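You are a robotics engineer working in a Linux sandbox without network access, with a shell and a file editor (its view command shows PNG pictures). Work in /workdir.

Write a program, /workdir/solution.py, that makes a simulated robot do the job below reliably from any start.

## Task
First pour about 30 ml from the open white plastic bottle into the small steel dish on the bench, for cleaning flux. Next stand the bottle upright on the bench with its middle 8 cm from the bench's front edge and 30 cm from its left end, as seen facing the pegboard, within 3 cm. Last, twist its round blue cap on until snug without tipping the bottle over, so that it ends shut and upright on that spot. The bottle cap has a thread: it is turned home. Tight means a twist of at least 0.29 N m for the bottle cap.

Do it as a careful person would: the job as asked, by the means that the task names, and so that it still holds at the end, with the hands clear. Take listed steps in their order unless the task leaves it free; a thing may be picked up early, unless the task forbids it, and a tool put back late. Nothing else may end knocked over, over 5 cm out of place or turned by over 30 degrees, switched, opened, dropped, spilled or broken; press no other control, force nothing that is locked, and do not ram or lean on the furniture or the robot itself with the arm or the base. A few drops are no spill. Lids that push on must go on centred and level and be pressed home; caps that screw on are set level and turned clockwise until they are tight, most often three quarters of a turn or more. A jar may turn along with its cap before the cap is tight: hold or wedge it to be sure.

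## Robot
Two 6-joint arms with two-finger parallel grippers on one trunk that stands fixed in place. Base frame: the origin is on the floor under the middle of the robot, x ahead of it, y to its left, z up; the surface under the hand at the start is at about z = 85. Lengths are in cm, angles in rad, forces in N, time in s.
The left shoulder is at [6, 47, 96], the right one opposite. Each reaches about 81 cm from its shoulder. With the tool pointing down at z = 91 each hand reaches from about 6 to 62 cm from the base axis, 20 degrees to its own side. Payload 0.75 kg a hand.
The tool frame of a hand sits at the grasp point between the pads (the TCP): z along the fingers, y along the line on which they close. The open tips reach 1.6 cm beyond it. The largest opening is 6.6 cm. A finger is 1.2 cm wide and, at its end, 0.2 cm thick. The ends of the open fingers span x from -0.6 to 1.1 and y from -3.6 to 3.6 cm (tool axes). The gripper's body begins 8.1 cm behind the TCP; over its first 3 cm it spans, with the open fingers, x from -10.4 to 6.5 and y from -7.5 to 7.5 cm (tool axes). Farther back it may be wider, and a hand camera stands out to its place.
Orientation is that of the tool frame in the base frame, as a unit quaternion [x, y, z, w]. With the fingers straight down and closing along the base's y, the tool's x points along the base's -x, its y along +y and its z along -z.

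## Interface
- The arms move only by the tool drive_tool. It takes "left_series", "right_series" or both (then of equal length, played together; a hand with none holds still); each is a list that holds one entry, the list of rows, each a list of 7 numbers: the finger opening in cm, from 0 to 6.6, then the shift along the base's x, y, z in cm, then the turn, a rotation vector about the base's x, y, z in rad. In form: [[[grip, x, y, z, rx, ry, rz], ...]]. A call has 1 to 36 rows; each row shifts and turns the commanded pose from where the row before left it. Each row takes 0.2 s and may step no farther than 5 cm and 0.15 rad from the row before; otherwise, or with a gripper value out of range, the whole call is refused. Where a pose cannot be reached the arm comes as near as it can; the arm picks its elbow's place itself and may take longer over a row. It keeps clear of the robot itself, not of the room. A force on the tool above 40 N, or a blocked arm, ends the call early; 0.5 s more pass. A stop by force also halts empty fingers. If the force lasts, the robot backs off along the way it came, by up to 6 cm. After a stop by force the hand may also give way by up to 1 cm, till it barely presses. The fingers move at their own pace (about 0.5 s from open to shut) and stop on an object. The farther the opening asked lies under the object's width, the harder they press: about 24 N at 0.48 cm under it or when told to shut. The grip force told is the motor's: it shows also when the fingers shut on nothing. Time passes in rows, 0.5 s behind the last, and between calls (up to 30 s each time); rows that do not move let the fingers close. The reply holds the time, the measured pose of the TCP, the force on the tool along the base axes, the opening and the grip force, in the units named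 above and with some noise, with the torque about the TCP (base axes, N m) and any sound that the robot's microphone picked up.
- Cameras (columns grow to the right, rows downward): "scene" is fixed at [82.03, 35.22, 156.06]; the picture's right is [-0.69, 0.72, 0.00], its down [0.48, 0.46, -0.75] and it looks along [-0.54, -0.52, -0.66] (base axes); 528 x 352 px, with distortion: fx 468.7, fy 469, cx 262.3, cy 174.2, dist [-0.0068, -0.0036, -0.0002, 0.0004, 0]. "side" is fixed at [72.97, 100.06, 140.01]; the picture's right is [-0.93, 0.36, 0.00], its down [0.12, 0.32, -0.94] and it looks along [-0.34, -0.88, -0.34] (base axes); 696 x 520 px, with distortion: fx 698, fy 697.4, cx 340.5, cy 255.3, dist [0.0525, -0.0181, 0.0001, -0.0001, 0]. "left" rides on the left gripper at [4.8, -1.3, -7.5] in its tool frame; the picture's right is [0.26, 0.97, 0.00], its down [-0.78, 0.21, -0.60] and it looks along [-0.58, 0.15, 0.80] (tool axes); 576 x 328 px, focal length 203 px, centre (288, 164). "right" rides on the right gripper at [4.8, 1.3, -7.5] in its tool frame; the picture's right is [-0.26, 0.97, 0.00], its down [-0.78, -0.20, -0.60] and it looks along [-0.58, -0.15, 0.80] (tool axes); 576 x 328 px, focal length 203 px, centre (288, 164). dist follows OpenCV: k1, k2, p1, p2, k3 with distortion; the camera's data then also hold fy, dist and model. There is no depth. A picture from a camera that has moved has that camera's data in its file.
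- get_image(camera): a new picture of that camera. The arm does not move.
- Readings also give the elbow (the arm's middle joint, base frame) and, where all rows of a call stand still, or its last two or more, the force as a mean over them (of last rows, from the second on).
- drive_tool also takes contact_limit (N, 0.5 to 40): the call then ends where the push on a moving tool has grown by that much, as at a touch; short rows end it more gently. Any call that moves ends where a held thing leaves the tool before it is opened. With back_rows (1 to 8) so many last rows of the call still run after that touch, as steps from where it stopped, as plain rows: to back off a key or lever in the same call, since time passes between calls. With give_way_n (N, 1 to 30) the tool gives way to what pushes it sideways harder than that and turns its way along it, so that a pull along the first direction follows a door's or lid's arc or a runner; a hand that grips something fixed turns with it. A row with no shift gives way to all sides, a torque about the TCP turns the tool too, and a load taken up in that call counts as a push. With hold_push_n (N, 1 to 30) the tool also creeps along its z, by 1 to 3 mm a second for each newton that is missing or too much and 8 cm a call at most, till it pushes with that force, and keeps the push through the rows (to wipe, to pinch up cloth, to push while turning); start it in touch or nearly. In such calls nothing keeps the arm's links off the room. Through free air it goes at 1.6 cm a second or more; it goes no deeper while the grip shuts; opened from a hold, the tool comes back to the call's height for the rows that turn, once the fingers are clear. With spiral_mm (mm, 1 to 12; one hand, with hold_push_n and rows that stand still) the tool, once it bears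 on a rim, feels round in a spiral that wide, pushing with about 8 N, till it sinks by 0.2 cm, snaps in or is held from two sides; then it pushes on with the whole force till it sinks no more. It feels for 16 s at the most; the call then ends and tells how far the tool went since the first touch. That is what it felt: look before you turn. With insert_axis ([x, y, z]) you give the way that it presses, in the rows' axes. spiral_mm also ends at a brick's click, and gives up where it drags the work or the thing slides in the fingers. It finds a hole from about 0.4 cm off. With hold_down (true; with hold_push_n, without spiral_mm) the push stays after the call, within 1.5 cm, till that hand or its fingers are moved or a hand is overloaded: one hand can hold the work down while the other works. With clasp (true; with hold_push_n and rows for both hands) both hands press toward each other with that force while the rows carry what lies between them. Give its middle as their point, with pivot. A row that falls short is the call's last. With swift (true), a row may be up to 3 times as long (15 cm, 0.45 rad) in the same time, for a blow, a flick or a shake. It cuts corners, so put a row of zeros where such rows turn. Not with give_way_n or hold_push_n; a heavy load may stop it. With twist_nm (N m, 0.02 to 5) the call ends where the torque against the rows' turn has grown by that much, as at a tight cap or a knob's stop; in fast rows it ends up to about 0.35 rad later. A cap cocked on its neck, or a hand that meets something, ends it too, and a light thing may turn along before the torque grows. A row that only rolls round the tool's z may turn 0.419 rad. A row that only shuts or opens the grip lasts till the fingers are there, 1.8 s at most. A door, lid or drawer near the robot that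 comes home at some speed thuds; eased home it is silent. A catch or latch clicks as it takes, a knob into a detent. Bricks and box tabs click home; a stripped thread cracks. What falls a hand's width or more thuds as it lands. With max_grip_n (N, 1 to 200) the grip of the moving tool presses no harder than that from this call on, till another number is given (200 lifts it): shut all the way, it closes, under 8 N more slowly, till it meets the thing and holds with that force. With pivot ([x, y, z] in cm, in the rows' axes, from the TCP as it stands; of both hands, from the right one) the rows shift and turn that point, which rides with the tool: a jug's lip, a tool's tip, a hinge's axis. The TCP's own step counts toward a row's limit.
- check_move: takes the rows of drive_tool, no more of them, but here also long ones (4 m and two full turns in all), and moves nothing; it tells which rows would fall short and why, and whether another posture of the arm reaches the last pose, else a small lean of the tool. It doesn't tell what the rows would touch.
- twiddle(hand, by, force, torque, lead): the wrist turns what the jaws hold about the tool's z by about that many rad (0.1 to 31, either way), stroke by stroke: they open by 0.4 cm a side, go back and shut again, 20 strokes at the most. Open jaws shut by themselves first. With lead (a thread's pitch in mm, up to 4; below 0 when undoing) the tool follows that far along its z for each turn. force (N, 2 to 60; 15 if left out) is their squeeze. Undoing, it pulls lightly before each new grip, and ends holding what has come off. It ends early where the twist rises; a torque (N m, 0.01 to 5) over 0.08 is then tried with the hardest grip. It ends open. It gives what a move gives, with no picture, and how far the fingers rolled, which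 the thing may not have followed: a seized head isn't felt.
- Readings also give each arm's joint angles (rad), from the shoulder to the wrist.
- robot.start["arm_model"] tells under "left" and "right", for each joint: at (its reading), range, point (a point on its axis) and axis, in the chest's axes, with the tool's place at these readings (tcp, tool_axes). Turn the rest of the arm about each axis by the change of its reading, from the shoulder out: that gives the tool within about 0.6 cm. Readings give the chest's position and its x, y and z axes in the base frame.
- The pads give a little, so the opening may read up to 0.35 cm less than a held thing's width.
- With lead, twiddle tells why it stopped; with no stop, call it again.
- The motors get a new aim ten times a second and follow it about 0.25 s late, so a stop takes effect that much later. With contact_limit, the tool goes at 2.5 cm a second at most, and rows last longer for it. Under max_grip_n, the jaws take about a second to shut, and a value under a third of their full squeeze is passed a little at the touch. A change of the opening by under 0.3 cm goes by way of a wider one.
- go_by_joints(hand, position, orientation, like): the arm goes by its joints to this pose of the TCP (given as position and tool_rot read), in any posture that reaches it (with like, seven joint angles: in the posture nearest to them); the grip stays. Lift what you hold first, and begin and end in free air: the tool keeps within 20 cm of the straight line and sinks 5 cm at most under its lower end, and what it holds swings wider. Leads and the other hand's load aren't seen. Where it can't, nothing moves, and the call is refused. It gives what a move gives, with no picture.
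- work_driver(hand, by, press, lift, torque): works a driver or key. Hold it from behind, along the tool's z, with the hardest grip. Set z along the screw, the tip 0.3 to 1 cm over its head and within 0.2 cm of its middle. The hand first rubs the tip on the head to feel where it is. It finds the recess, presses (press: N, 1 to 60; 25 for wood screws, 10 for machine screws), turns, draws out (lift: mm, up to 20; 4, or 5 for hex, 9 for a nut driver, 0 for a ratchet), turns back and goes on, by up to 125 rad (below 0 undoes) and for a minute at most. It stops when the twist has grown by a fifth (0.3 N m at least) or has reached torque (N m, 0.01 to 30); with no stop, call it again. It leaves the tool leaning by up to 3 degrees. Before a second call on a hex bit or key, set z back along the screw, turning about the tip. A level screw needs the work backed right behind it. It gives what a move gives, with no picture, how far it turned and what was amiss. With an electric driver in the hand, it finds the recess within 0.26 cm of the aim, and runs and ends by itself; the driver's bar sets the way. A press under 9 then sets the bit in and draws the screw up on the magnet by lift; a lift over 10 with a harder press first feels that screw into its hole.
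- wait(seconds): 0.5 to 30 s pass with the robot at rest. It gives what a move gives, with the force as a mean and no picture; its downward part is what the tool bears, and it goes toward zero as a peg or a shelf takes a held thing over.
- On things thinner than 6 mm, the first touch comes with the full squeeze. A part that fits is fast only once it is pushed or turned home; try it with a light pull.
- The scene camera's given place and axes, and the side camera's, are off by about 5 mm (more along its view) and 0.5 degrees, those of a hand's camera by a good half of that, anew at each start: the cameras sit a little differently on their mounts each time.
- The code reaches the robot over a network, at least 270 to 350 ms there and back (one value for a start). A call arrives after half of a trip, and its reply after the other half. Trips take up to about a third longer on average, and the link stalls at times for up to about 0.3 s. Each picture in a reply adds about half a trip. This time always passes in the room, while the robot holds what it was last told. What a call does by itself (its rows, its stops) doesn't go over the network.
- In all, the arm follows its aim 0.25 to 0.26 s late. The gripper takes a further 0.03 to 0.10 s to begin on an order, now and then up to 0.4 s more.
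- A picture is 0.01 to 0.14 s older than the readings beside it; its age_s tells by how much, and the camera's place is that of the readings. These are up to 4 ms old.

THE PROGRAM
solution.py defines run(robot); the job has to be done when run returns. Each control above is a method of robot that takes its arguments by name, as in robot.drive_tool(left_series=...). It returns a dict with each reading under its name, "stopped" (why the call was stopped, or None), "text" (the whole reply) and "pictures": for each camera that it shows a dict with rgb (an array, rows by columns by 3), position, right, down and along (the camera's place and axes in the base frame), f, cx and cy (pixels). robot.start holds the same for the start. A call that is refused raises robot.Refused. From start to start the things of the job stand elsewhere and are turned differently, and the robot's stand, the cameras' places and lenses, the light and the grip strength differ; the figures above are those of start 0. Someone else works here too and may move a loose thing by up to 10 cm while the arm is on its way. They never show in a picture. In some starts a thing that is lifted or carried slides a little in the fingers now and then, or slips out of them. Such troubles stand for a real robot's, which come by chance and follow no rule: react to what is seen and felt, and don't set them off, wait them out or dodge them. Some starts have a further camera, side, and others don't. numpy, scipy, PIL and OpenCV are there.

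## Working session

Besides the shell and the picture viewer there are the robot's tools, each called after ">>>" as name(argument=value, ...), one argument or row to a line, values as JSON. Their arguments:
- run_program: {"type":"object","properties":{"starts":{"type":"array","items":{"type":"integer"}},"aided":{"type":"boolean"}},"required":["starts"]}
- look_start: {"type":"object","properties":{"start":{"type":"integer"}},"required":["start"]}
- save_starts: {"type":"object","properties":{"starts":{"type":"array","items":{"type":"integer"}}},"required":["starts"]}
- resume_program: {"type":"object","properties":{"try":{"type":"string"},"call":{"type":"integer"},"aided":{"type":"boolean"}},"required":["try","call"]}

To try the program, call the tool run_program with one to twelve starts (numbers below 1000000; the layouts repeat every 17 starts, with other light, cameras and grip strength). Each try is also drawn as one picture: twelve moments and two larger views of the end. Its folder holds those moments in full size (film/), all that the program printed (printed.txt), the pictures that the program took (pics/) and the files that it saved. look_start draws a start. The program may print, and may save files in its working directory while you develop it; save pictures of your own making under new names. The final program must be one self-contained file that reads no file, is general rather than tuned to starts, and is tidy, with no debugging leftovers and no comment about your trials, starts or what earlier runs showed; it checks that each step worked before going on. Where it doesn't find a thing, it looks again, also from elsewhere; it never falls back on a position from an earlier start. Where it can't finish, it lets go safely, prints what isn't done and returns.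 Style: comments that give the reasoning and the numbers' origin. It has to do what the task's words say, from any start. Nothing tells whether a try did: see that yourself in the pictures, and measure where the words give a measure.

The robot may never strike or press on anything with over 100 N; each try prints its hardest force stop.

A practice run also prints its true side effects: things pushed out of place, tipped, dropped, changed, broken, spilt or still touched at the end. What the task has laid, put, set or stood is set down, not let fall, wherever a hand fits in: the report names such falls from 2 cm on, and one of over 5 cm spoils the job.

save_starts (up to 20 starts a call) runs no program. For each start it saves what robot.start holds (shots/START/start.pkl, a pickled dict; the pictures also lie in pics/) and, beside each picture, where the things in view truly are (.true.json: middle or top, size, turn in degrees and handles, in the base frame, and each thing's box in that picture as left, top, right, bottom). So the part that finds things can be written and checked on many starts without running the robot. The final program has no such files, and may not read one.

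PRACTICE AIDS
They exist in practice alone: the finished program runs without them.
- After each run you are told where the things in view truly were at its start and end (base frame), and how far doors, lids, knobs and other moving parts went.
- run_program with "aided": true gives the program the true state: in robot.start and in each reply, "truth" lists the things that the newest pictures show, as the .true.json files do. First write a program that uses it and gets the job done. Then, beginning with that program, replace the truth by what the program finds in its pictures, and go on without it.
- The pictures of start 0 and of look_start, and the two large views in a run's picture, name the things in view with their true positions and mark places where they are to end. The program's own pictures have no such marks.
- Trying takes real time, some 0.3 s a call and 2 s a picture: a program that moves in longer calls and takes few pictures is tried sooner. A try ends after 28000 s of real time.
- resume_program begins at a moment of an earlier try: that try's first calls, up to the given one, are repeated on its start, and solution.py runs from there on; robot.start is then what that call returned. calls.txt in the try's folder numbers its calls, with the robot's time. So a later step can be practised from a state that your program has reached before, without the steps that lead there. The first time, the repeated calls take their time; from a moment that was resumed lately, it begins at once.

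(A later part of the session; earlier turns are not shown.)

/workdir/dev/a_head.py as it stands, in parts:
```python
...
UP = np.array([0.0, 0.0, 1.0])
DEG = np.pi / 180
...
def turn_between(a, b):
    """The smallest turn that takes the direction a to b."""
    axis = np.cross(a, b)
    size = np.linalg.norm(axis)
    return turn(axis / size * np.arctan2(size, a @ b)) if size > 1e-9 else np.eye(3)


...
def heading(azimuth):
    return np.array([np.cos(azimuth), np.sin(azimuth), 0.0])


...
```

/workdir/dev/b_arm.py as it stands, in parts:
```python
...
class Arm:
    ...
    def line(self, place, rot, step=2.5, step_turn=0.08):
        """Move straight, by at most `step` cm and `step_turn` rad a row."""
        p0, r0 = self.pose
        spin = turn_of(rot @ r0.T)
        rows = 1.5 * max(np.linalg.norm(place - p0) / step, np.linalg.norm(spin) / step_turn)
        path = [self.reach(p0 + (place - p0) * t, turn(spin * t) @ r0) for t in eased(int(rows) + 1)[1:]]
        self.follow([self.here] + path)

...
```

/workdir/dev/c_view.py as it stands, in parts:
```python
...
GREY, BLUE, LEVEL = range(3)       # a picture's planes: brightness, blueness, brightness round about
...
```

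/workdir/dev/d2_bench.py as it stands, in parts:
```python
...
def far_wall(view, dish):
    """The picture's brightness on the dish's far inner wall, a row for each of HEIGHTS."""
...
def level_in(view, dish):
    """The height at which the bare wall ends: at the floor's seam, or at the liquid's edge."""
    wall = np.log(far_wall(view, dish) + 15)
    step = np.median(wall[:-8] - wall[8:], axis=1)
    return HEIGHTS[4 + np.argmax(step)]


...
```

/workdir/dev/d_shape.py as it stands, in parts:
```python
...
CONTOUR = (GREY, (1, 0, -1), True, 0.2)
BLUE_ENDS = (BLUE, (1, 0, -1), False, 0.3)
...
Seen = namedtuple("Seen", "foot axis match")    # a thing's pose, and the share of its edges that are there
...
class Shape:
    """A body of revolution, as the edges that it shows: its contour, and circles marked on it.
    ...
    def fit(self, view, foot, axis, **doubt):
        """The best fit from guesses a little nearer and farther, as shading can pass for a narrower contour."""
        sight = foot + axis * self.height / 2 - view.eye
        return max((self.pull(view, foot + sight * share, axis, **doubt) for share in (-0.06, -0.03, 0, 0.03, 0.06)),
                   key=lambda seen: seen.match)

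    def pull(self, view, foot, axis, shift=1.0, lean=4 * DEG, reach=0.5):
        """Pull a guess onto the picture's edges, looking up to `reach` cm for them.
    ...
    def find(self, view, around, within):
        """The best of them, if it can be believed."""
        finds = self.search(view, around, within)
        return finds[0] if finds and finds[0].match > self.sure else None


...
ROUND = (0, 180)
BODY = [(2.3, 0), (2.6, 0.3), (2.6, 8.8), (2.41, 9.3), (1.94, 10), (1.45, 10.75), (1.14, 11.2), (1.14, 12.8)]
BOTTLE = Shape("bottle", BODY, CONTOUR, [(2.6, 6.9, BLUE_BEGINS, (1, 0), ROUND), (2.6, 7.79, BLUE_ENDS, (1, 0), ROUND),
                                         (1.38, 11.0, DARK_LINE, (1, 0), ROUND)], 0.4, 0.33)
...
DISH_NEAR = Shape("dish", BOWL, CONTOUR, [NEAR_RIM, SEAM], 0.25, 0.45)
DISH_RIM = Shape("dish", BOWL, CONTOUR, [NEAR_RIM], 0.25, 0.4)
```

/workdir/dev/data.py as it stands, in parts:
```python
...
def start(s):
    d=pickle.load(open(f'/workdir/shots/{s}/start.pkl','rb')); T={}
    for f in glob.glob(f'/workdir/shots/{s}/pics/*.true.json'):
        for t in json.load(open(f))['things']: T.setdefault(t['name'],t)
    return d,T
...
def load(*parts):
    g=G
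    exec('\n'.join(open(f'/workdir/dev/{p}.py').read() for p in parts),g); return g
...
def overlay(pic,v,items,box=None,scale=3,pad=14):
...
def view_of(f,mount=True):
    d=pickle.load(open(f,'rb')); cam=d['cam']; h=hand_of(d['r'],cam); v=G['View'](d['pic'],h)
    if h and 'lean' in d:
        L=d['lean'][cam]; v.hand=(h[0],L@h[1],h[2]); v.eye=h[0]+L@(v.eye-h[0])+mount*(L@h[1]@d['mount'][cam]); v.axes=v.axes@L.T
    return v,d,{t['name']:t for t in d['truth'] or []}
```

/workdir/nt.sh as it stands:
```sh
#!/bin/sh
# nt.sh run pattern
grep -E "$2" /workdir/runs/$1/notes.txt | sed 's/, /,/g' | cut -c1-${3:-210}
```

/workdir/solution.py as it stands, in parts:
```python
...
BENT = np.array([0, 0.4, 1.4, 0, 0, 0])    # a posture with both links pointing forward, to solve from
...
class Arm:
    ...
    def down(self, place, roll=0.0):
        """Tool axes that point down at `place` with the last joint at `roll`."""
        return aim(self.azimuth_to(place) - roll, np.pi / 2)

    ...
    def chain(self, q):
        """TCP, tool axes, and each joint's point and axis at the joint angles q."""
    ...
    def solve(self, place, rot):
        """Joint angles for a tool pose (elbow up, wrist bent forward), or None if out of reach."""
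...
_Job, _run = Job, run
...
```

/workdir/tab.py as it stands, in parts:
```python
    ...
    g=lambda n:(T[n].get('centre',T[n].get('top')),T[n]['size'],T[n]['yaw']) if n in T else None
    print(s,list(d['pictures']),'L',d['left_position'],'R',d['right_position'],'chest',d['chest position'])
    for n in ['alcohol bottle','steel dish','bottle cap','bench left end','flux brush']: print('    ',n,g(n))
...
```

```bash
cd /workdir && cat > dev/reach2.py <<'EOF'
import sys, pickle, json, glob, numpy as np
sys.path.insert(0,'/workdir')
import solution as S
class R: pass
r=R(); r.start=pickle.load(open('/workdir/shots/14/start.pkl','rb'))
print(r.start['arm_model']['right']['range'])
job=S._Job(r); A=job.right
for e in (0.0,0.1,0.15,0.2,0.25,0.32,0.4,0.5,0.6):
    q=S.BENT.copy(); q[2]=e
    p=A.chain(q)[2]
    print(e, np.linalg.norm(p[4]-p[1]).round(2))
print(np.round(A.chain(S.BENT)[2],1), A.chain(S.BENT)[0])
for z in (98,100,102,104,106):
  print(z,[None if (q:=A.solve(np.array([30+.45*d,.89*d,z]),A.down(np.array([30,0,z]),-2.6))) is None else q[[1,2,4]].round(2).tolist() for d in (-2,0,1,2,3)])
EOF
python3 dev/reach2.py; ./nt.sh 021_start14 "TROUBLE|stood|spot|lip|down" 230 | head -40; ./nt.sh 021_start2 "stood|mouth|touch| in |rim|shut|calibrate" 230 | head -30
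```

```text
[[-3.05433, 3.05433], [-1.81514, 1.22173], [0.0, 0.0], [0.03491, 3.10669], [-3.05433, 3.05433], [-1.8326, 2.19911], [-3.05433, 3.05433]]
0.0 60.29
0.1 60.51
0.15 60.57
0.2 60.58
0.25 60.56
0.32 60.47
0.4 60.27
0.5 59.89
0.6 59.35
[[  6.  -47.   91.2]
 [  6.  -47.   96. ]
 [ 23.2 -47.  121.3]
 [ 42.7 -47.  116.8]
 [ 52.4 -47.  114.5]
 [ 62.6 -47.  112.1]] [ 71.84574298 -46.99136633 109.97242961]
98 [[0.55, 1.04, 1.55], [0.64, 0.87, 1.62], [0.7, 0.78, 1.67], [0.77, 0.66, 1.72], [0.85, 0.49, 1.8]]
100 [[0.55, 0.97, 1.62], [0.65, 0.79, 1.7], [0.72, 0.68, 1.75], [0.8, 0.53, 1.82], None]
102 [[0.56, 0.89, 1.69], [0.68, 0.68, 1.78], [0.75, 0.54, 1.85], None, None]
104 [[0.58, 0.79, 1.78], [0.72, 0.54, 1.89], None, None, None]
106 [[0.61, 0.66, 1.87], None, None, None, None]
34 c10 p5  spot scene [40.87,8.13,85.0] 0.34 [29.66,0.27,85.0] arm [40.06,8.98,85.0] <b [40.4,8.2,91.4] t0 y-100>
88 c41 p17  lip [36.53,23.42,85.97] 0.65 [35.58,24.04,98.35] [35.82,23.92,99.15] 0.23 60.51 65.37 <b [31.0,27.3,95.0] t62 y-123> <d [37.6,23.3,86.6] t0 y-161>
88 c41 p17 TROUBLE the bottle cannot be made out over the dish <b [31.0,27.3,95.0] t62 y-123> <c [30.0,-10.0,85.8] t0 y-90> <d [37.6,23.3,86.6] t0 y-161>
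115 c53 p18  down [40.61,8.61,85.54] [-0.34,0.33] <b [40.5,8.2,91.5] t2 y-99>
131 c60 p21  spot scene [41.14,8.01,85.03] 0.36 [29.66,0.27,85.0] arm [40.05,9.35,85.0] <b [40.7,8.1,91.4] t0 y-99>
179 c88 p33  lip [36.57,23.35,85.91] 0.7 [35.59,23.97,98.25] [35.91,23.73,98.83] 0.28 62.48 65.32 <b [31.1,27.3,94.9] t63 y-123> <d [37.6,23.3,86.6] t0 y-161>
183 c92 p35  lip [36.57,23.35,85.92] 0.71 [35.26,24.4,97.66] [35.49,23.68,98.32] 0.27 60.89 62.93 <b [30.8,27.6,94.1] t60 y-123> <d [37.6,23.3,86.6] t0 y-161>
263 c165 p66  down [29.37,0.91,85.49] [-0.11,-0.04] <b [29.3,0.4,91.4] t1 y-98>
274 c171 p68  spot scene [29.56,0.36,85.02] 0.38 [29.66,0.27,85.0] arm [29.47,0.98,85.43] <b [29.4,0.3,91.4] t0 y-97>
274 c171 p68  stood [29.47,0.98,85.43] [29.53,0.9,85.43] <b [29.4,0.3,91.4] t0 y-97>
316 c195 p79  spot scene [29.54,0.35,85.02] 0.34 [29.66,0.27,85.0] arm [28.94,1.79,85.0] <b [29.4,0.3,91.4] t0 y-97>
335 c206 p83 TROUBLE the right arm cannot reach [ 29.4   0.8 108.1] <b [29.4,0.3,91.4] t0 y-97> <c [23.6,-31.0,110.6] t5 y98> <d [37.6,23.3,86.6] t0 y-161>
355 c216 p83  down [29.48,-10.11,85.33] [-0.08,-0.65] <c [30.2,-10.2,85.8] t1 y-98>
379 c224 p84  spot scene [29.51,0.31,85.03] 0.37 [29.66,0.27,85.0] arm [29.5,0.73,85.44] <b [29.3,0.3,91.4] t0 y-97>
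379 c224 p84  stood [29.5,0.73,85.44] [29.61,0.71,85.44] <b [29.3,0.3,91.4] t0 y-97>
425 c250 p95  spot scene [29.47,0.27,85.01] 0.35 [29.66,0.27,85.0] arm [29.0,1.69,85.0] <b [29.3,0.3,91.4] t0 y-97>
442 c260 p99 TROUBLE the right arm cannot reach [ 29.5   0.8 108. ] <b [29.4,0.2,91.4] t0 y-97> <c [23.6,-31.1,110.5] t5 y98> <d [37.6,23.3,86.6] t0 y-161>
462 c270 p99  down [29.73,-10.34,85.42] [-0.4,-0.29] <c [30.4,-10.5,85.8] t0 y-98>
486 c278 p100  spot scene [29.57,0.33,85.02] 0.38 [29.66,0.27,85.0] arm [29.55,0.67,85.5] <b [29.4,0.3,91.4] t0 y-97>
486 c278 p100  stood [29.55,0.67,85.5] [29.62,0.62,85.5] <b [29.4,0.3,91.4] t0 y-97>
527 c302 p111  spot scene [29.55,0.38,85.01] 0.34 [29.66,0.27,85.0] arm [29.39,1.65,85.0] <b [29.4,0.3,91.4] t0 y-97>
546 c312 p115 TROUBLE the right arm cannot reach [ 29.3   0.9 108.2] <b [29.4,0.3,91.4] t0 y-97> <c [23.6,-31.1,110.6] t5 y98> <d [37.6,23.3,86.6] t0 y-161>
567 c323 p115  down [29.95,-10.5,85.19] [-0.35,-0.2] <c [30.6,-10.6,85.8] t0 y-98>
591 c331 p116  spot scene [29.7,0.51,85.04] 0.37 [29.66,0.27,85.0] arm [29.34,0.84,85.41] <b [29.5,0.4,91.4] t0 y-97>
591 c331 p116  stood [29.34,0.84,85.41] [29.26,0.62,85.41] <b [29.5,0.4,91.4] t0 y-97>
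632 c355 p127  spot scene None None [29.66,0.27,85.0] arm [28.99,2.02,85.0] <b [29.5,0.4,91.4] t0 y-97>
632 c356 p128  spot side [29.92,-0.19,85.36] 0.69 [29.99,-0.43,85.0] arm [28.99,2.02,85.0] <b [29.5,0.4,91.4] t0 y-97>
652 c367 p132 TROUBLE the right arm cannot reach [ 29.6   0.9 108. ] <b [29.5,0.4,91.4] t0 y-97> <c [23.5,-31.1,110.8] t5 y97> <d [37.6,23.3,86.6] t0 y-161>
672 c377 p132  down [30.09,-10.61,85.4] [-0.17,-0.35] <c [30.7,-10.8,85.8] t1 y-98>
696 c385 p133  spot scene [29.66,0.5,85.04] 0.38 [29.66,0.27,85.0] arm [29.68,0.79,85.49] <b [29.5,0.4,91.4] t0 y-97>
696 c385 p133  stood [29.68,0.79,85.49] [29.62,0.6,85.49] <b [29.5,0.4,91.4] t0 y-97>
737 c409 p144  spot scene None None [29.66,0.27,85.0] arm [29.1,1.77,85.0] <b [29.5,0.4,91.4] t0 y-97>
737 c410 p145  spot side [29.89,-0.19,85.36] 0.69 [29.99,-0.43,85.0] arm [29.1,1.77,85.0] <b [29.5,0.4,91.4] t0 y-97>
755 c420 p149 TROUBLE the right arm cannot reach [ 29.6   0.9 108.2] <b [29.5,0.3,91.4] t0 y-97> <c [23.6,-30.9,110.5] t5 y98> <d [37.6,23.3,86.6] t0 y-161>
775 c430 p149  down [30.29,-10.86,85.24] [-0.1,-0.0] <c [30.9,-11.0,85.8] t0 y-99>
800 c438 p150  spot scene [29.64,0.55,85.04] 0.38 [29.66,0.27,85.0] arm [29.64,0.76,85.49] <b [29.4,0.4,91.4] t0 y-97>
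800 c438 p150  stood [29.64,0.76,85.49] [29.61,0.51,85.49] <b [29.4,0.4,91.4] t0 y-97>
845 c464 p161  spot scene [29.58,0.56,85.0] 0.36 [29.66,0.27,85.0] arm [29.24,1.76,85.0] <b [29.4,0.4,91.4] t0 y-97>
862 c474 p165 TROUBLE the right arm cannot reach [ 29.4   1.  108. ] <b [29.5,0.4,91.4] t0 y-97> <c [23.5,-30.9,110.4] t5 y98> <d [37.6,23.3,86.6] t0 y-161>
883 c484 p165  down [30.46,-10.9,85.32] [-0.3,-0.6] <c [31.1,-11.1,85.8] t1 y-99>
175 c114 p48  stood [31.03,-4.55,84.62] [30.83,-4.56,84.62] <b [30.3,-5.5,91.4] t0 y171>
190 c120 p51   calibrate [29.58,-14.61,86.75] [-2.27,-1.9] [-0.18,0.1] [0.06,-0.01,-0.16,-0.05,0.02,0.39,-0.13,0.13,-0.44]
245 c151 p64  mouth [30.15,-5.51,98.3] [-1.07,1.0] 0.61 cap [31.72,-3.89,104.07] <c [32.1,-3.9,104.7] t3 y2> <b [30.3,-5.5,91.4] t0 y171>
251 c154 p65  mouth [29.91,-5.29,98.22] [0.11,0.08] 0.66 cap [29.9,-5.53,100.22] <c [30.4,-5.7,101.0] t1 y2> <b [30.3,-5.5,91.4] t0 y171>
262 c161 p65  touch [-0.09,0.03,0.0] <c [30.4,-5.6,98.6] t2 y2> <b [30.3,-5.5,91.4] t0 y171>
262 c162 p66  mouth [29.88,-5.2,98.15] [0.16,0.15] 0.56 cap [29.75,-5.36,97.77] <c [30.4,-5.6,98.6] t2 y2> <b [30.3,-5.5,91.4] t0 y171>
262 c162 p66  rim [-0.02,0.14,0.0] dz 0.38 drift [-0.03,-0.06,-0.0]
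273 c169 p66  touch [-0.03,-0.12,0.02] <c [30.4,-5.3,98.7] t3 y2> <b [30.3,-5.5,91.4] t0 y171>
273 c170 p67  mouth [29.94,-5.18,98.22] [0.16,0.26] 0.52 cap [29.8,-5.07,97.82] <c [30.4,-5.3,98.7] t3 y2> <b [30.3,-5.5,91.4] t0 y171>
273 c170 p67  rim [0.1,-0.12,0.0] dz 0.4 drift [0.08,0.13,0.0]
292 c182 p67  touch [0.18,-0.1,0.98] <c [30.1,-5.4,97.7] t2 y2> <b [30.3,-5.4,91.5] t2 y172>
292 c183 p68  in [2.05,-0.69] 0.69
332 c197 p71   ! drive_tool stopped in row 21 (right hand): the torque grew by the amount asked; the commanded pose is now the measured one {}
342 c206 p72  shut [-0.2,0.18,1.25] <c [30.3,-5.5,97.4] t1 y105> <b [30.2,-5.5,91.4] t1 y171>
360 c213 p74  stood [31.45,-4.34,84.81] [31.37,-4.28,84.81] <b [30.2,-5.5,91.4] t0 y171>
```

```bash
cd /workdir && ls runs/021_start14/ | grep -E "p01[5-7]|p03[2-6]"; ls runs/021_start2 | grep dish; ls runs/021_start3 | grep dish; cat > dev/e14.py <<'EOF'
import sys; sys.path.insert(0,'/workdir/dev')
from data import *
g=load('a_head','c_view','d_shape','d2_bench'); globals().update(g)
ims=[]
for f in sys.argv[1:]:
    v,d,T=view_of(f)
    c=Seen(*d['held']['left'])
    from itertools import product
    seen=max((BOTTLE.pull(v,c.foot+np.array(s),c.axis) for s in product((-2,-1,0,1,2),(-2,-1,0,1,2),(-.7,.7))),key=lambda s:s.match)
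    seen=BOTTLE.fit(v,seen.foot,seen.axis); print(f,seen.match)
    im=overlay(d['pic'],v,[(BOTTLE,seen)],scale=480,pad=30); ims.append(cv2.copyMakeBorder(im,0,480-im.shape[0]+1,0,480-im.shape[1]+1,0))
cv2.imwrite('/tmp/a.png',np.hstack(ims))
EOF
rm -f /tmp/a.png; python3 dev/e14.py runs/021_start14/p017_right_dish.pkl runs/021_start14/p035_right_dish.pkl $(ls runs/021_start2/*right_dish.pkl | tail -1)
```

```text
p015_right_dish.pkl
p016_left_dish.pkl
p017_right_dish.pkl
p032_left_dish.pkl
p033_right_dish.pkl
p034_left_dish.pkl
p035_right_dish.pkl
p036_right_pour.pkl
p014_left_dish.pkl
p015_right_dish.pkl
p016_left_dish.pkl
p017_right_dish.pkl
p018_left_dish.pkl
p019_right_dish.pkl
p014_left_dish.pkl
p015_right_dish.pkl
p016_left_dish.pkl
p017_right_dish.pkl
p018_left_dish.pkl
p019_right_dish.pkl
runs/021_start14/p017_right_dish.pkl 0.23434437230470084
runs/021_start14/p035_right_dish.pkl 0.2703330595668744
runs/021_start2/p019_right_dish.pkl 0.34238236820678575
```

View /tmp/a.png

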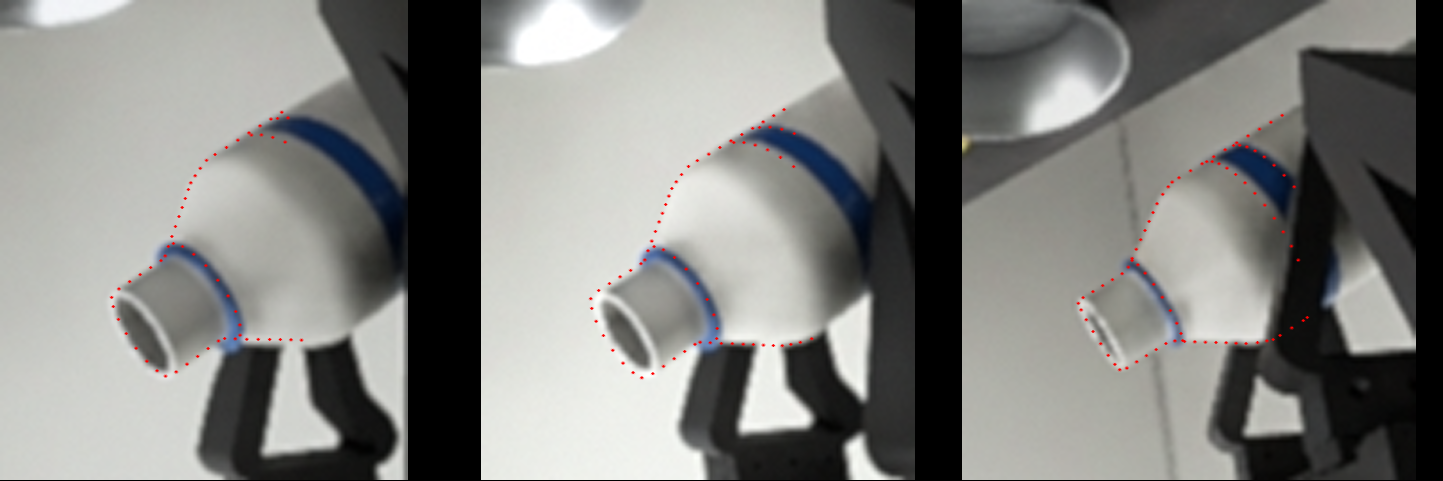

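```bash
cd /workdir && for r in 021_start2 021_start3 021_start14; do echo == $r; ./nt.sh $r "pour plan|locate dish| lip| tilt|poured" 200 | head -24; done; python3 - <<'EOF'
import pickle
d=pickle.load(open('/workdir/runs/021_start14/p036_right_pour.pkl','rb'))
for t in d['truth']:
    if 'bottle' in t['name'] or 'dish' in t['name']: print(t)
EOF
```

```text
== 021_start2
59 c28 p13  pour plan -44.03 -44.03 0.25 46.39 50.0 26 4.69
72 c34 p15  locate dish [39.58,14.55,85.0] [40.16,15.17,85.36] [0.05,-0.03,1.0] 0.7 <d [40.8,14.9,86.6] t0 y1>
80 c38 p17  lip [40.17,15.17,85.37] 0.73 [39.11,16.16,98.08] [39.23,15.7,98.46] 0.36 64.16 64.35 <b [35.3,20.0,95.3] t65 y163> <d [40.8,14.9,86.6] t0 y1>
84 c42 p19  lip [40.17,15.17,85.35] 0.71 [38.96,16.46,96.81] [39.1,16.12,97.14] 0.34 64.17 63.83 <b [35.1,20.2,93.9] t64 y163> <d [40.8,14.9,86.6] t0 y1>
90 c47 p22  tilt 71.0 71.01 0.42 -0.88 0.72 <b [35.1,20.4,92.5] t71 y172>
94 c51 p24  tilt 72.4 72.79 0.42 -0.88 0.72 <b [35.1,20.4,92.2] t73 y174>
97 c55 p26  tilt 73.8 73.59 0.42 -0.88 0.73 <b [35.1,20.5,92.2] t74 y176>
100 c59 p28  tilt 75.2 75.23 0.42 0.0 0.73 <b [35.1,20.4,91.9] t76 y179>
104 c63 p30  tilt 76.6 76.8 0.42 -0.88 0.73 <b [35.1,20.5,91.8] t77 y-177>
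107 c67 p32  tilt 78.0 77.87 0.42 0.88 0.75 <b [35.1,20.5,91.8] t78 y-175>
111 c71 p34  tilt 79.4 79.35 0.42 0.88 0.73 <b [35.0,20.5,91.7] t80 y-171>
114 c75 p36  tilt 80.8 80.78 0.42 6.24 0.68 <b [35.0,20.4,91.5] t81 y-167>
118 c79 p38  tilt 82.2 82.18 0.42 15.48 0.7 <b [35.1,20.5,91.6] t82 y-162>
122 c83 p40  tilt 83.32 83.48 0.42 27.09 0.68 <b [35.0,20.4,91.7] t84 y-158>
125 c87 p42  tilt 83.57 83.24 0.42 26.1 0.71 <b [35.2,20.4,91.8] t83 y-159>
128 c91 p44  tilt 83.88 83.82 0.42 30.08 0.71 <b [35.0,20.5,91.8] t84 y-157>
134 c94 p45  poured 31.08
== 021_start3
60 c29 p13  pour plan -49.39 -49.39 0.4 40.96 50.0 26 4.72
75 c35 p15  locate dish [29.13,20.03,85.0] [28.79,18.01,83.97] [0.07,0.07,0.99] 0.72 <d [28.8,20.5,86.6] t0 y87>
83 c39 p17  lip [28.74,17.99,83.98] 0.62 [27.81,18.89,97.76] [28.33,16.6,96.93] 0.48 64.69 64.98 <b [24.0,23.0,95.0] t65 y66> <d [28.8,20.5,86.6] t0 y87>
87 c43 p19  lip [28.74,17.99,83.99] 0.61 [27.47,21.24,97.23] [27.97,18.94,96.25] 0.46 63.01 63.08 <b [23.7,25.3,94.3] t63 y68> <d [28.8,20.5,86.6] t0 y87>
93 c48 p22  tilt 71.0 72.03 0.51 0.0 0.59 <b [23.5,25.5,91.9] t72 y60>
96 c52 p24  tilt 72.4 72.49 0.51 -0.89 0.64 <b [23.5,25.5,92.2] t73 y60>
100 c56 p26  tilt 73.8 73.83 0.51 0.0 0.63 <b [23.5,25.4,92.1] t74 y59>
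103 c60 p28  tilt 75.2 74.91 0.51 0.0 0.63 <b [23.5,25.6,92.1] t75 y58>
106 c64 p30  tilt 76.6 76.83 0.51 -0.89 0.59 <b [23.3,25.5,91.7] t77 y56>
110 c68 p32  tilt 78.0 77.97 0.51 0.0 0.59 <b [23.5,25.5,91.7] t78 y54>
114 c72 p34  tilt 79.4 79.36 0.51 0.0 0.62 <b [23.5,25.6,91.7] t80 y54>
117 c76 p36  tilt 80.8 80.57 0.51 0.89 0.6 <b [23.4,25.5,91.4] t81 y52>
120 c80 p38  tilt 82.2 82.53 0.51 14.73 0.63 <b [23.5,25.6,91.5] t83 y50>
124 c84 p40  tilt 83.38 83.27 0.51 20.51 0.62 <b [23.3,25.6,91.7] t83 y49>
127 c88 p42  tilt 84.12 83.9 0.51 24.44 0.59 <b [23.5,25.5,91.9] t84 y49>
130 c92 p44  tilt 84.55 84.84 0.51 30.46 0.55 <b [23.4,25.5,91.9] t85 y48>
136 c95 p45  poured 36.62
== 021_start14
65 c31 p13  pour plan -36.73 -36.73 0.28 65.82 50.0 23 3.49
80 c37 p15  locate dish [37.62,23.42,85.0] [36.55,23.4,86.01] [0.1,-0.05,0.99] 0.67 <d [37.6,23.3,86.6] t0 y-161>
88 c41 p17  lip [36.53,23.42,85.97] 0.65 [35.58,24.04,98.35] [35.82,23.92,99.15] 0.23 60.51 65.37 <b [31.0,27.3,95.0] t62 y-123> <d [37.6,23.3,86.6] t0 y-161>
156 c78 p29  pour plan -37.71 -37.71 0.34 66.55 50.0 23 3.67
171 c84 p31  locate dish [36.55,23.4,85.0] [36.58,23.36,85.89] [0.1,-0.05,0.99] 0.68 <d [37.6,23.3,86.6] t0 y-161>
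179 c88 p33  lip [36.57,23.35,85.91] 0.7 [35.59,23.97,98.25] [35.91,23.73,98.83] 0.28 62.48 65.32 <b [31.1,27.3,94.9] t63 y-123> <d [37.6,23.3,86.6] t0 y-161>
183 c92 p35  lip [36.57,23.35,85.92] 0.71 [35.26,24.4,97.66] [35.49,23.68,98.32] 0.27 60.89 62.93 <b [30.8,27.6,94.1] t60 y-123> <d [37.6,23.3,86.6] t0 y-161>
188 c97 p38  tilt 71.0 71.88 0.48 -0.88 0.7 <b [30.5,28.5,91.8] t69 y-125>
191 c101 p40  tilt 72.4 72.5 0.48 0.0 0.71 <b [30.6,28.3,91.8] t70 y-125>
194 c105 p42  tilt 73.8 73.64 0.48 -0.88 0.69 <b [30.6,28.4,91.8] t71 y-125>
197 c109 p44  tilt 75.2 75.24 0.48 0.0 0.69 <b [30.6,28.3,91.6] t73 y-126>
200 c113 p46  tilt 76.6 76.76 0.48 0.0 0.7 <b [30.5,28.4,91.5] t74 y-126>
204 c117 p48  tilt 78.0 77.93 0.48 -0.88 0.71 <b [30.5,28.5,91.3] t76 y-126>
207 c121 p50  tilt 79.4 79.3 0.48 -0.88 0.7 <b [30.5,28.5,91.2] t77 y-127>
210 c125 p52  tilt 80.8 80.91 0.48 -0.88 0.69 <b [30.5,28.3,91.1] t79 y-127>
213 c129 p54  tilt 82.2 82.08 0.48 -0.88 0.7 <b [30.4,28.5,91.2] t80 y-127>
216 c133 p56  tilt 83.6 83.62 0.48 4.48 0.66 <b [30.6,28.4,91.3] t81 y-128>
219 c137 p58  tilt 85.0 85.24 0.48 13.72 0.66 <b [30.4,28.5,91.5] t83 y-128>
222 c141 p60  tilt 86.26 86.1 0.48 23.35 0.64 <b [30.5,28.4,91.7] t84 y-128>
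225 c145 p62  tilt 86.78 86.69 0.48 25.33 0.63 <b [30.4,28.5,91.8] t84 y-128>
228 c149 p64  tilt 87.14 87.29 0.48 28.32 0.62 <b [30.4,28.4,91.7] t85 y-129>
234 c152 p65  poured 35.43
{'name': 'alcohol bottle', 'centre': [30.8, 27.6, 94.1], 'size': [5.2, 5.2, 12.8], 'yaw': -123.0, 'tilt': 61, 'foot_top_z': [88.2, 99.9]}
{'name': 'steel dish', 'centre': [37.6, 23.3, 86.6], 'size': [8.0, 7.8, 3.3], 'yaw': -161.0, 'tilt': 0, 'foot_top_z': [85.0, 88.3]}
{'name': 'bottle cap', 'centre': [30.0, -10.0, 85.8], 'size': [2.8, 2.8, 1.6], 'yaw': -90.0, 'tilt': 0, 'foot_top_z': [85.0, 86.6]}
```

```bash
cd /workdir && cat > dev/e15.py <<'EOF'
import sys; sys.path.insert(0,'/workdir/dev')
from data import *
g=load('a_head','c_view','d_shape','d2_bench'); globals().update(g)
from itertools import product
import copy
def upper(sh,low):
    s=copy.copy(sh); s.edges=sh.edges[sh.edges['z']>=low]; return s
BLUE_LINE=(BLUE,(-.5,1,-.5),False,0.2)
V={'B':BOTTLE,'U':upper(BOTTLE,6.8),
   'S':upper(Shape('bottle',BODY,CONTOUR,[(1.38,11.0,BLUE_LINE,(1,0),ROUND)],0.25,.3),8.5),
   'S2':upper(Shape('bottle',BODY,CONTOUR,[(2.6, 7.79, BLUE_ENDS, (1, 0), ROUND),(1.38,11.0,BLUE_LINE,(1,0),ROUND)],0.25,.3),7.5)}
for f in sorted(glob.glob('runs/0*/p*_right_dish.pkl'))+sorted(glob.glob('runs/0*/p*_right_lip.pkl')):
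    v,d,T=view_of(f)
    if not d.get('held') or not d['held']['left']: continue
    c=Seen(*d['held']['left'])
    if c.axis[2]>0.6 or 'steel dish' not in T or 'alcohol bottle' not in T: continue
    D=np.array(T['steel dish']['centre'])*[1,1,0]+[0,0,85]; b=T['alcohol bottle']; az=np.arctan2(c.axis[1],c.axis[0])
    tm=np.array(b['centre'])+6.4*(UP*np.cos(b['tilt']*DEG)+heading(az)*np.sin(b['tilt']*DEG))-D
    dish=DISH_NEAR.find(v,D,6)
    if dish is None: print(f,'no dish'); continue
    ch=turn_between(dish.axis,UP); out=[]
    for n,sh in V.items():
        seen=max((sh.pull(v,c.foot+dish.foot-D+np.array(s),c.axis) for s in product((-2,-1,0,1,2),(-2,-1,0,1,2),(-.7,.7))),key=lambda s:s.match)
        seen=sh.fit(v,seen.foot,seen.axis)
        out.append('%s %.2f %s'%(n,seen.match,np.round(ch@(seen.foot+12.8*seen.axis-dish.foot)-tm,1)))
    print(f[5:25],np.round(dish.axis[:2]/DEG),' | '.join(out),flush=True)
EOF
timeout 550 python3 dev/e15.py
```

```text
019_start0/p014_righ [2. 0.] B 0.31 [-0.2 -0.2 -0.1] | U 0.38 [-0.3 -0.3 -0.1] | S 0.53 [ 2.1  2.6 -1. ] | S2 0.39 [ 0.1  0.1 -0.1]
019_start0/p016_righ [2. 0.] B 0.32 [ 0.   0.1 -0.1] | U 0.39 [ 0.   0.1 -0.1] | S 0.53 [ 1.8  2.3 -0.9] | S2 0.39 [ 0.2  0.3 -0.1]
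020_start3/p014_righ [5. 4.] B 0.36 [-0.1 -0.1 -0. ] | U 0.37 [-0.1 -0.1  0. ] | S 0.52 [ 0.4  0.5 -0.2] | S2 0.37 [ 0.2  0.2 -0.1]
020_start3/p016_righ [4. 4.] B 0.33 [-0.2 -0.3  0.1] | U 0.35 [-0.   0.1 -0. ] | S 0.52 [ 0.3  0.5 -0.1] | S2 0.39 [ 0.2  0.3 -0.1]
021_start14/p017_rig [ 6. -2.] B 0.23 [ 0.   0.6 -0. ] | U 0.27 [ 0.1  0.7 -0. ] | S 0.45 [ 0.3  1.6 -0.1] | S2 0.32 [-0.   0.3  0. ]
021_start14/p033_rig [ 6. -3.] B 0.28 [-0.   0.5 -0. ] | U 0.31 [-0.   0.4 -0. ] | S 0.47 [ 0.3  1.3 -0.1] | S2 0.34 [-0.1  0.1  0. ]
021_start14/p035_rig [ 6. -3.] B 0.27 [ 0.   0.  -0.1] | U 0.31 [-0.1  0.  -0. ] | S 0.43 [ 0.4  1.4 -0.3] | S2 0.34 [-0.1  0.  -0. ]
021_start2/p017_righ [ 3. -2.] B 0.36 [-0.3 -0.1 -0. ] | U 0.39 [-0.3 -0.  -0. ] | S 0.45 [ 0.1  0.4 -0.1] | S2 0.36 [-0.5 -0.3  0. ]
021_start2/p019_righ [ 4. -2.] B 0.34 [-0.2  0.1 -0.1] | U 0.39 [-0.2  0.  -0. ] | S 0.45 [ 0.2  0.5 -0.2] | S2 0.36 [-0.5 -0.3  0. ]
021_start3/p017_righ [4. 4.] B 0.48 [-0.3 -0.4  0. ] | U 0.45 [-0.3 -0.4  0. ] | S 0.48 [ 3.  2. -1.] | S2 0.38 [ 0.   0.  -0.2]
021_start3/p019_righ [5. 4.] B 0.46 [-0.4 -0.4 -0. ] | U 0.47 [-0.3 -0.3 -0. ] | S 0.50 [ 0.4  0.2 -0.2] | S2 0.37 [-0.4 -0.4  0. ]
```

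```bash
cd /workdir && cat > dev/lv.py <<'EOF'
import sys; sys.path.insert(0,'/workdir/dev')
from data import *
g=load('a_head','c_view','d_shape','d2_bench'); globals().update(g)
rows=[]
for run in sys.argv[2:]:
    fs=sorted(glob.glob(f'runs/{run}/p*_right_pour.pkl')); n=int(sys.argv[1])
    v,d,T=view_of(fs[0]); D=np.array(d['r']['right_position'])+[0,15,0]
    dish=DISH_NEAR.find(v,np.array(T['steel dish']['centre']) if 'steel dish' in T else D,13); d0=dish
    ims=[]
    for k,f in enumerate(fs):
        v,d,T=view_of(f)
        dish=DISH_RIM.pull(v,dish.foot,dish.axis,shift=0.1,lean=0.1*DEG,reach=0.3)
        lv=level_in(v,dish); print(run,k,np.round(dish.foot-d0.foot,2),np.round((dish.axis-d0.axis)[:2]/DEG,1),'%.2f'%dish.match,'lv %.2f'%lv,'fixed %.2f'%level_in(v,d0),T.get('alcohol bottle',{}).get('tilt'))
        if k==0 or k>=len(fs)-n:
            im=overlay(d['pic'],v,[(DISH_RIM,dish)],scale=290,pad=12); im=cv2.copyMakeBorder(im,0,230-im.shape[0]if im.shape[0]<230 else 0,0,292-im.shape[1],0)[:230]
            w=np.clip(far_wall(v,dish)[::-1],0,255).astype(np.uint8); w=cv2.cvtColor(cv2.resize(w,(292,174),interpolation=cv2.INTER_NEAREST),cv2.COLOR_GRAY2BGR)
            y=int(174-lv/2.6*174); cv2.line(w,(0,y),(25,y),(0,0,255),1); cv2.line(w,(267,y),(292,y),(0,0,255),1)
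            ims.append(np.vstack([im,w]))
    rows.append(np.hstack(ims))
cv2.imwrite('/tmp/a.png',np.vstack(rows))
EOF
rm -f /tmp/a.png; python3 dev/lv.py 4 021_start14 021_start3 021_start2 | awk '$2==0||$2>7'
```

```text
021_start14 0 [-0.  0.  0.] [ 0. -0.] 0.72 lv 0.48 fixed 0.48 61
021_start14 8 [-0.02 -0.01  0.01] [ 0.1 -0.1] 0.70 lv 0.48 fixed 0.45 79
021_start14 9 [-0.02 -0.01 -0.  ] [ 0.1 -0. ] 0.70 lv 0.48 fixed 0.48 80
021_start14 10 [-0.02 -0.01  0.01] [ 0.1 -0.1] 0.67 lv 0.63 fixed 0.63 81
021_start14 11 [-0.02  0.    0.01] [ 0.1 -0. ] 0.66 lv 0.93 fixed 0.93 83
021_start14 12 [-0.02 -0.02  0.01] [ 0.1 -0. ] 0.65 lv 1.23 fixed 1.23 84
021_start14 13 [-0.02 -0.01  0.01] [ 0.1 -0. ] 0.64 lv 1.32 fixed 1.29 84
021_start14 14 [-0.02 -0.02  0.02] [ 0.1 -0. ] 0.62 lv 1.38 fixed 1.41 85
021_start14 15 [-0.02 -0.04  0.03] [ 0.1 -0. ] 0.68 lv 1.59 fixed 1.59 57
021_start3 0 [-0.    0.01 -0.01] [ 0. -0.] 0.65 lv 0.54 fixed 0.51 63
021_start3 8 [-0.02  0.    0.01] [0.1 0. ] 0.64 lv 0.60 fixed 0.57 81
021_start3 9 [-0.   -0.    0.01] [0.2 0. ] 0.63 lv 1.11 fixed 1.08 83
021_start3 10 [-0.01  0.    0.02] [0.2 0. ] 0.64 lv 1.20 fixed 1.20 83
021_start3 11 [-0.01  0.    0.01] [0.2 0. ] 0.64 lv 1.32 fixed 1.32 84
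021_start3 12 [-0.03  0.01  0.01] [0.2 0. ] 0.61 lv 1.53 fixed 1.50 85
021_start3 13 [-0.04  0.    0.  ] [0.2 0. ] 0.67 lv 1.71 fixed 1.68 59
021_start2 0 [ 0.   -0.    0.01] [-0. -0.] 0.70 lv 0.48 fixed 0.48 64
021_start2 8 [0.01 0.01 0.02] [-0.  -0.1] 0.70 lv 0.66 fixed 0.69 81
021_start2 9 [-0.    0.02  0.02] [-0.  -0.1] 0.72 lv 0.96 fixed 0.96 82
021_start2 10 [-0.01  0.01  0.03] [-0.  -0.1] 0.70 lv 1.29 fixed 1.32 84
021_start2 11 [0.   0.01 0.04] [-0.  -0.1] 0.71 lv 1.29 fixed 1.32 83
021_start2 12 [-0.01  0.01  0.04] [-0.  -0.1] 0.72 lv 1.41 fixed 1.44 84
021_start2 13 [-0.01  0.01  0.03] [-0.  -0.1] 0.73 lv 1.41 fixed 1.44 60
```

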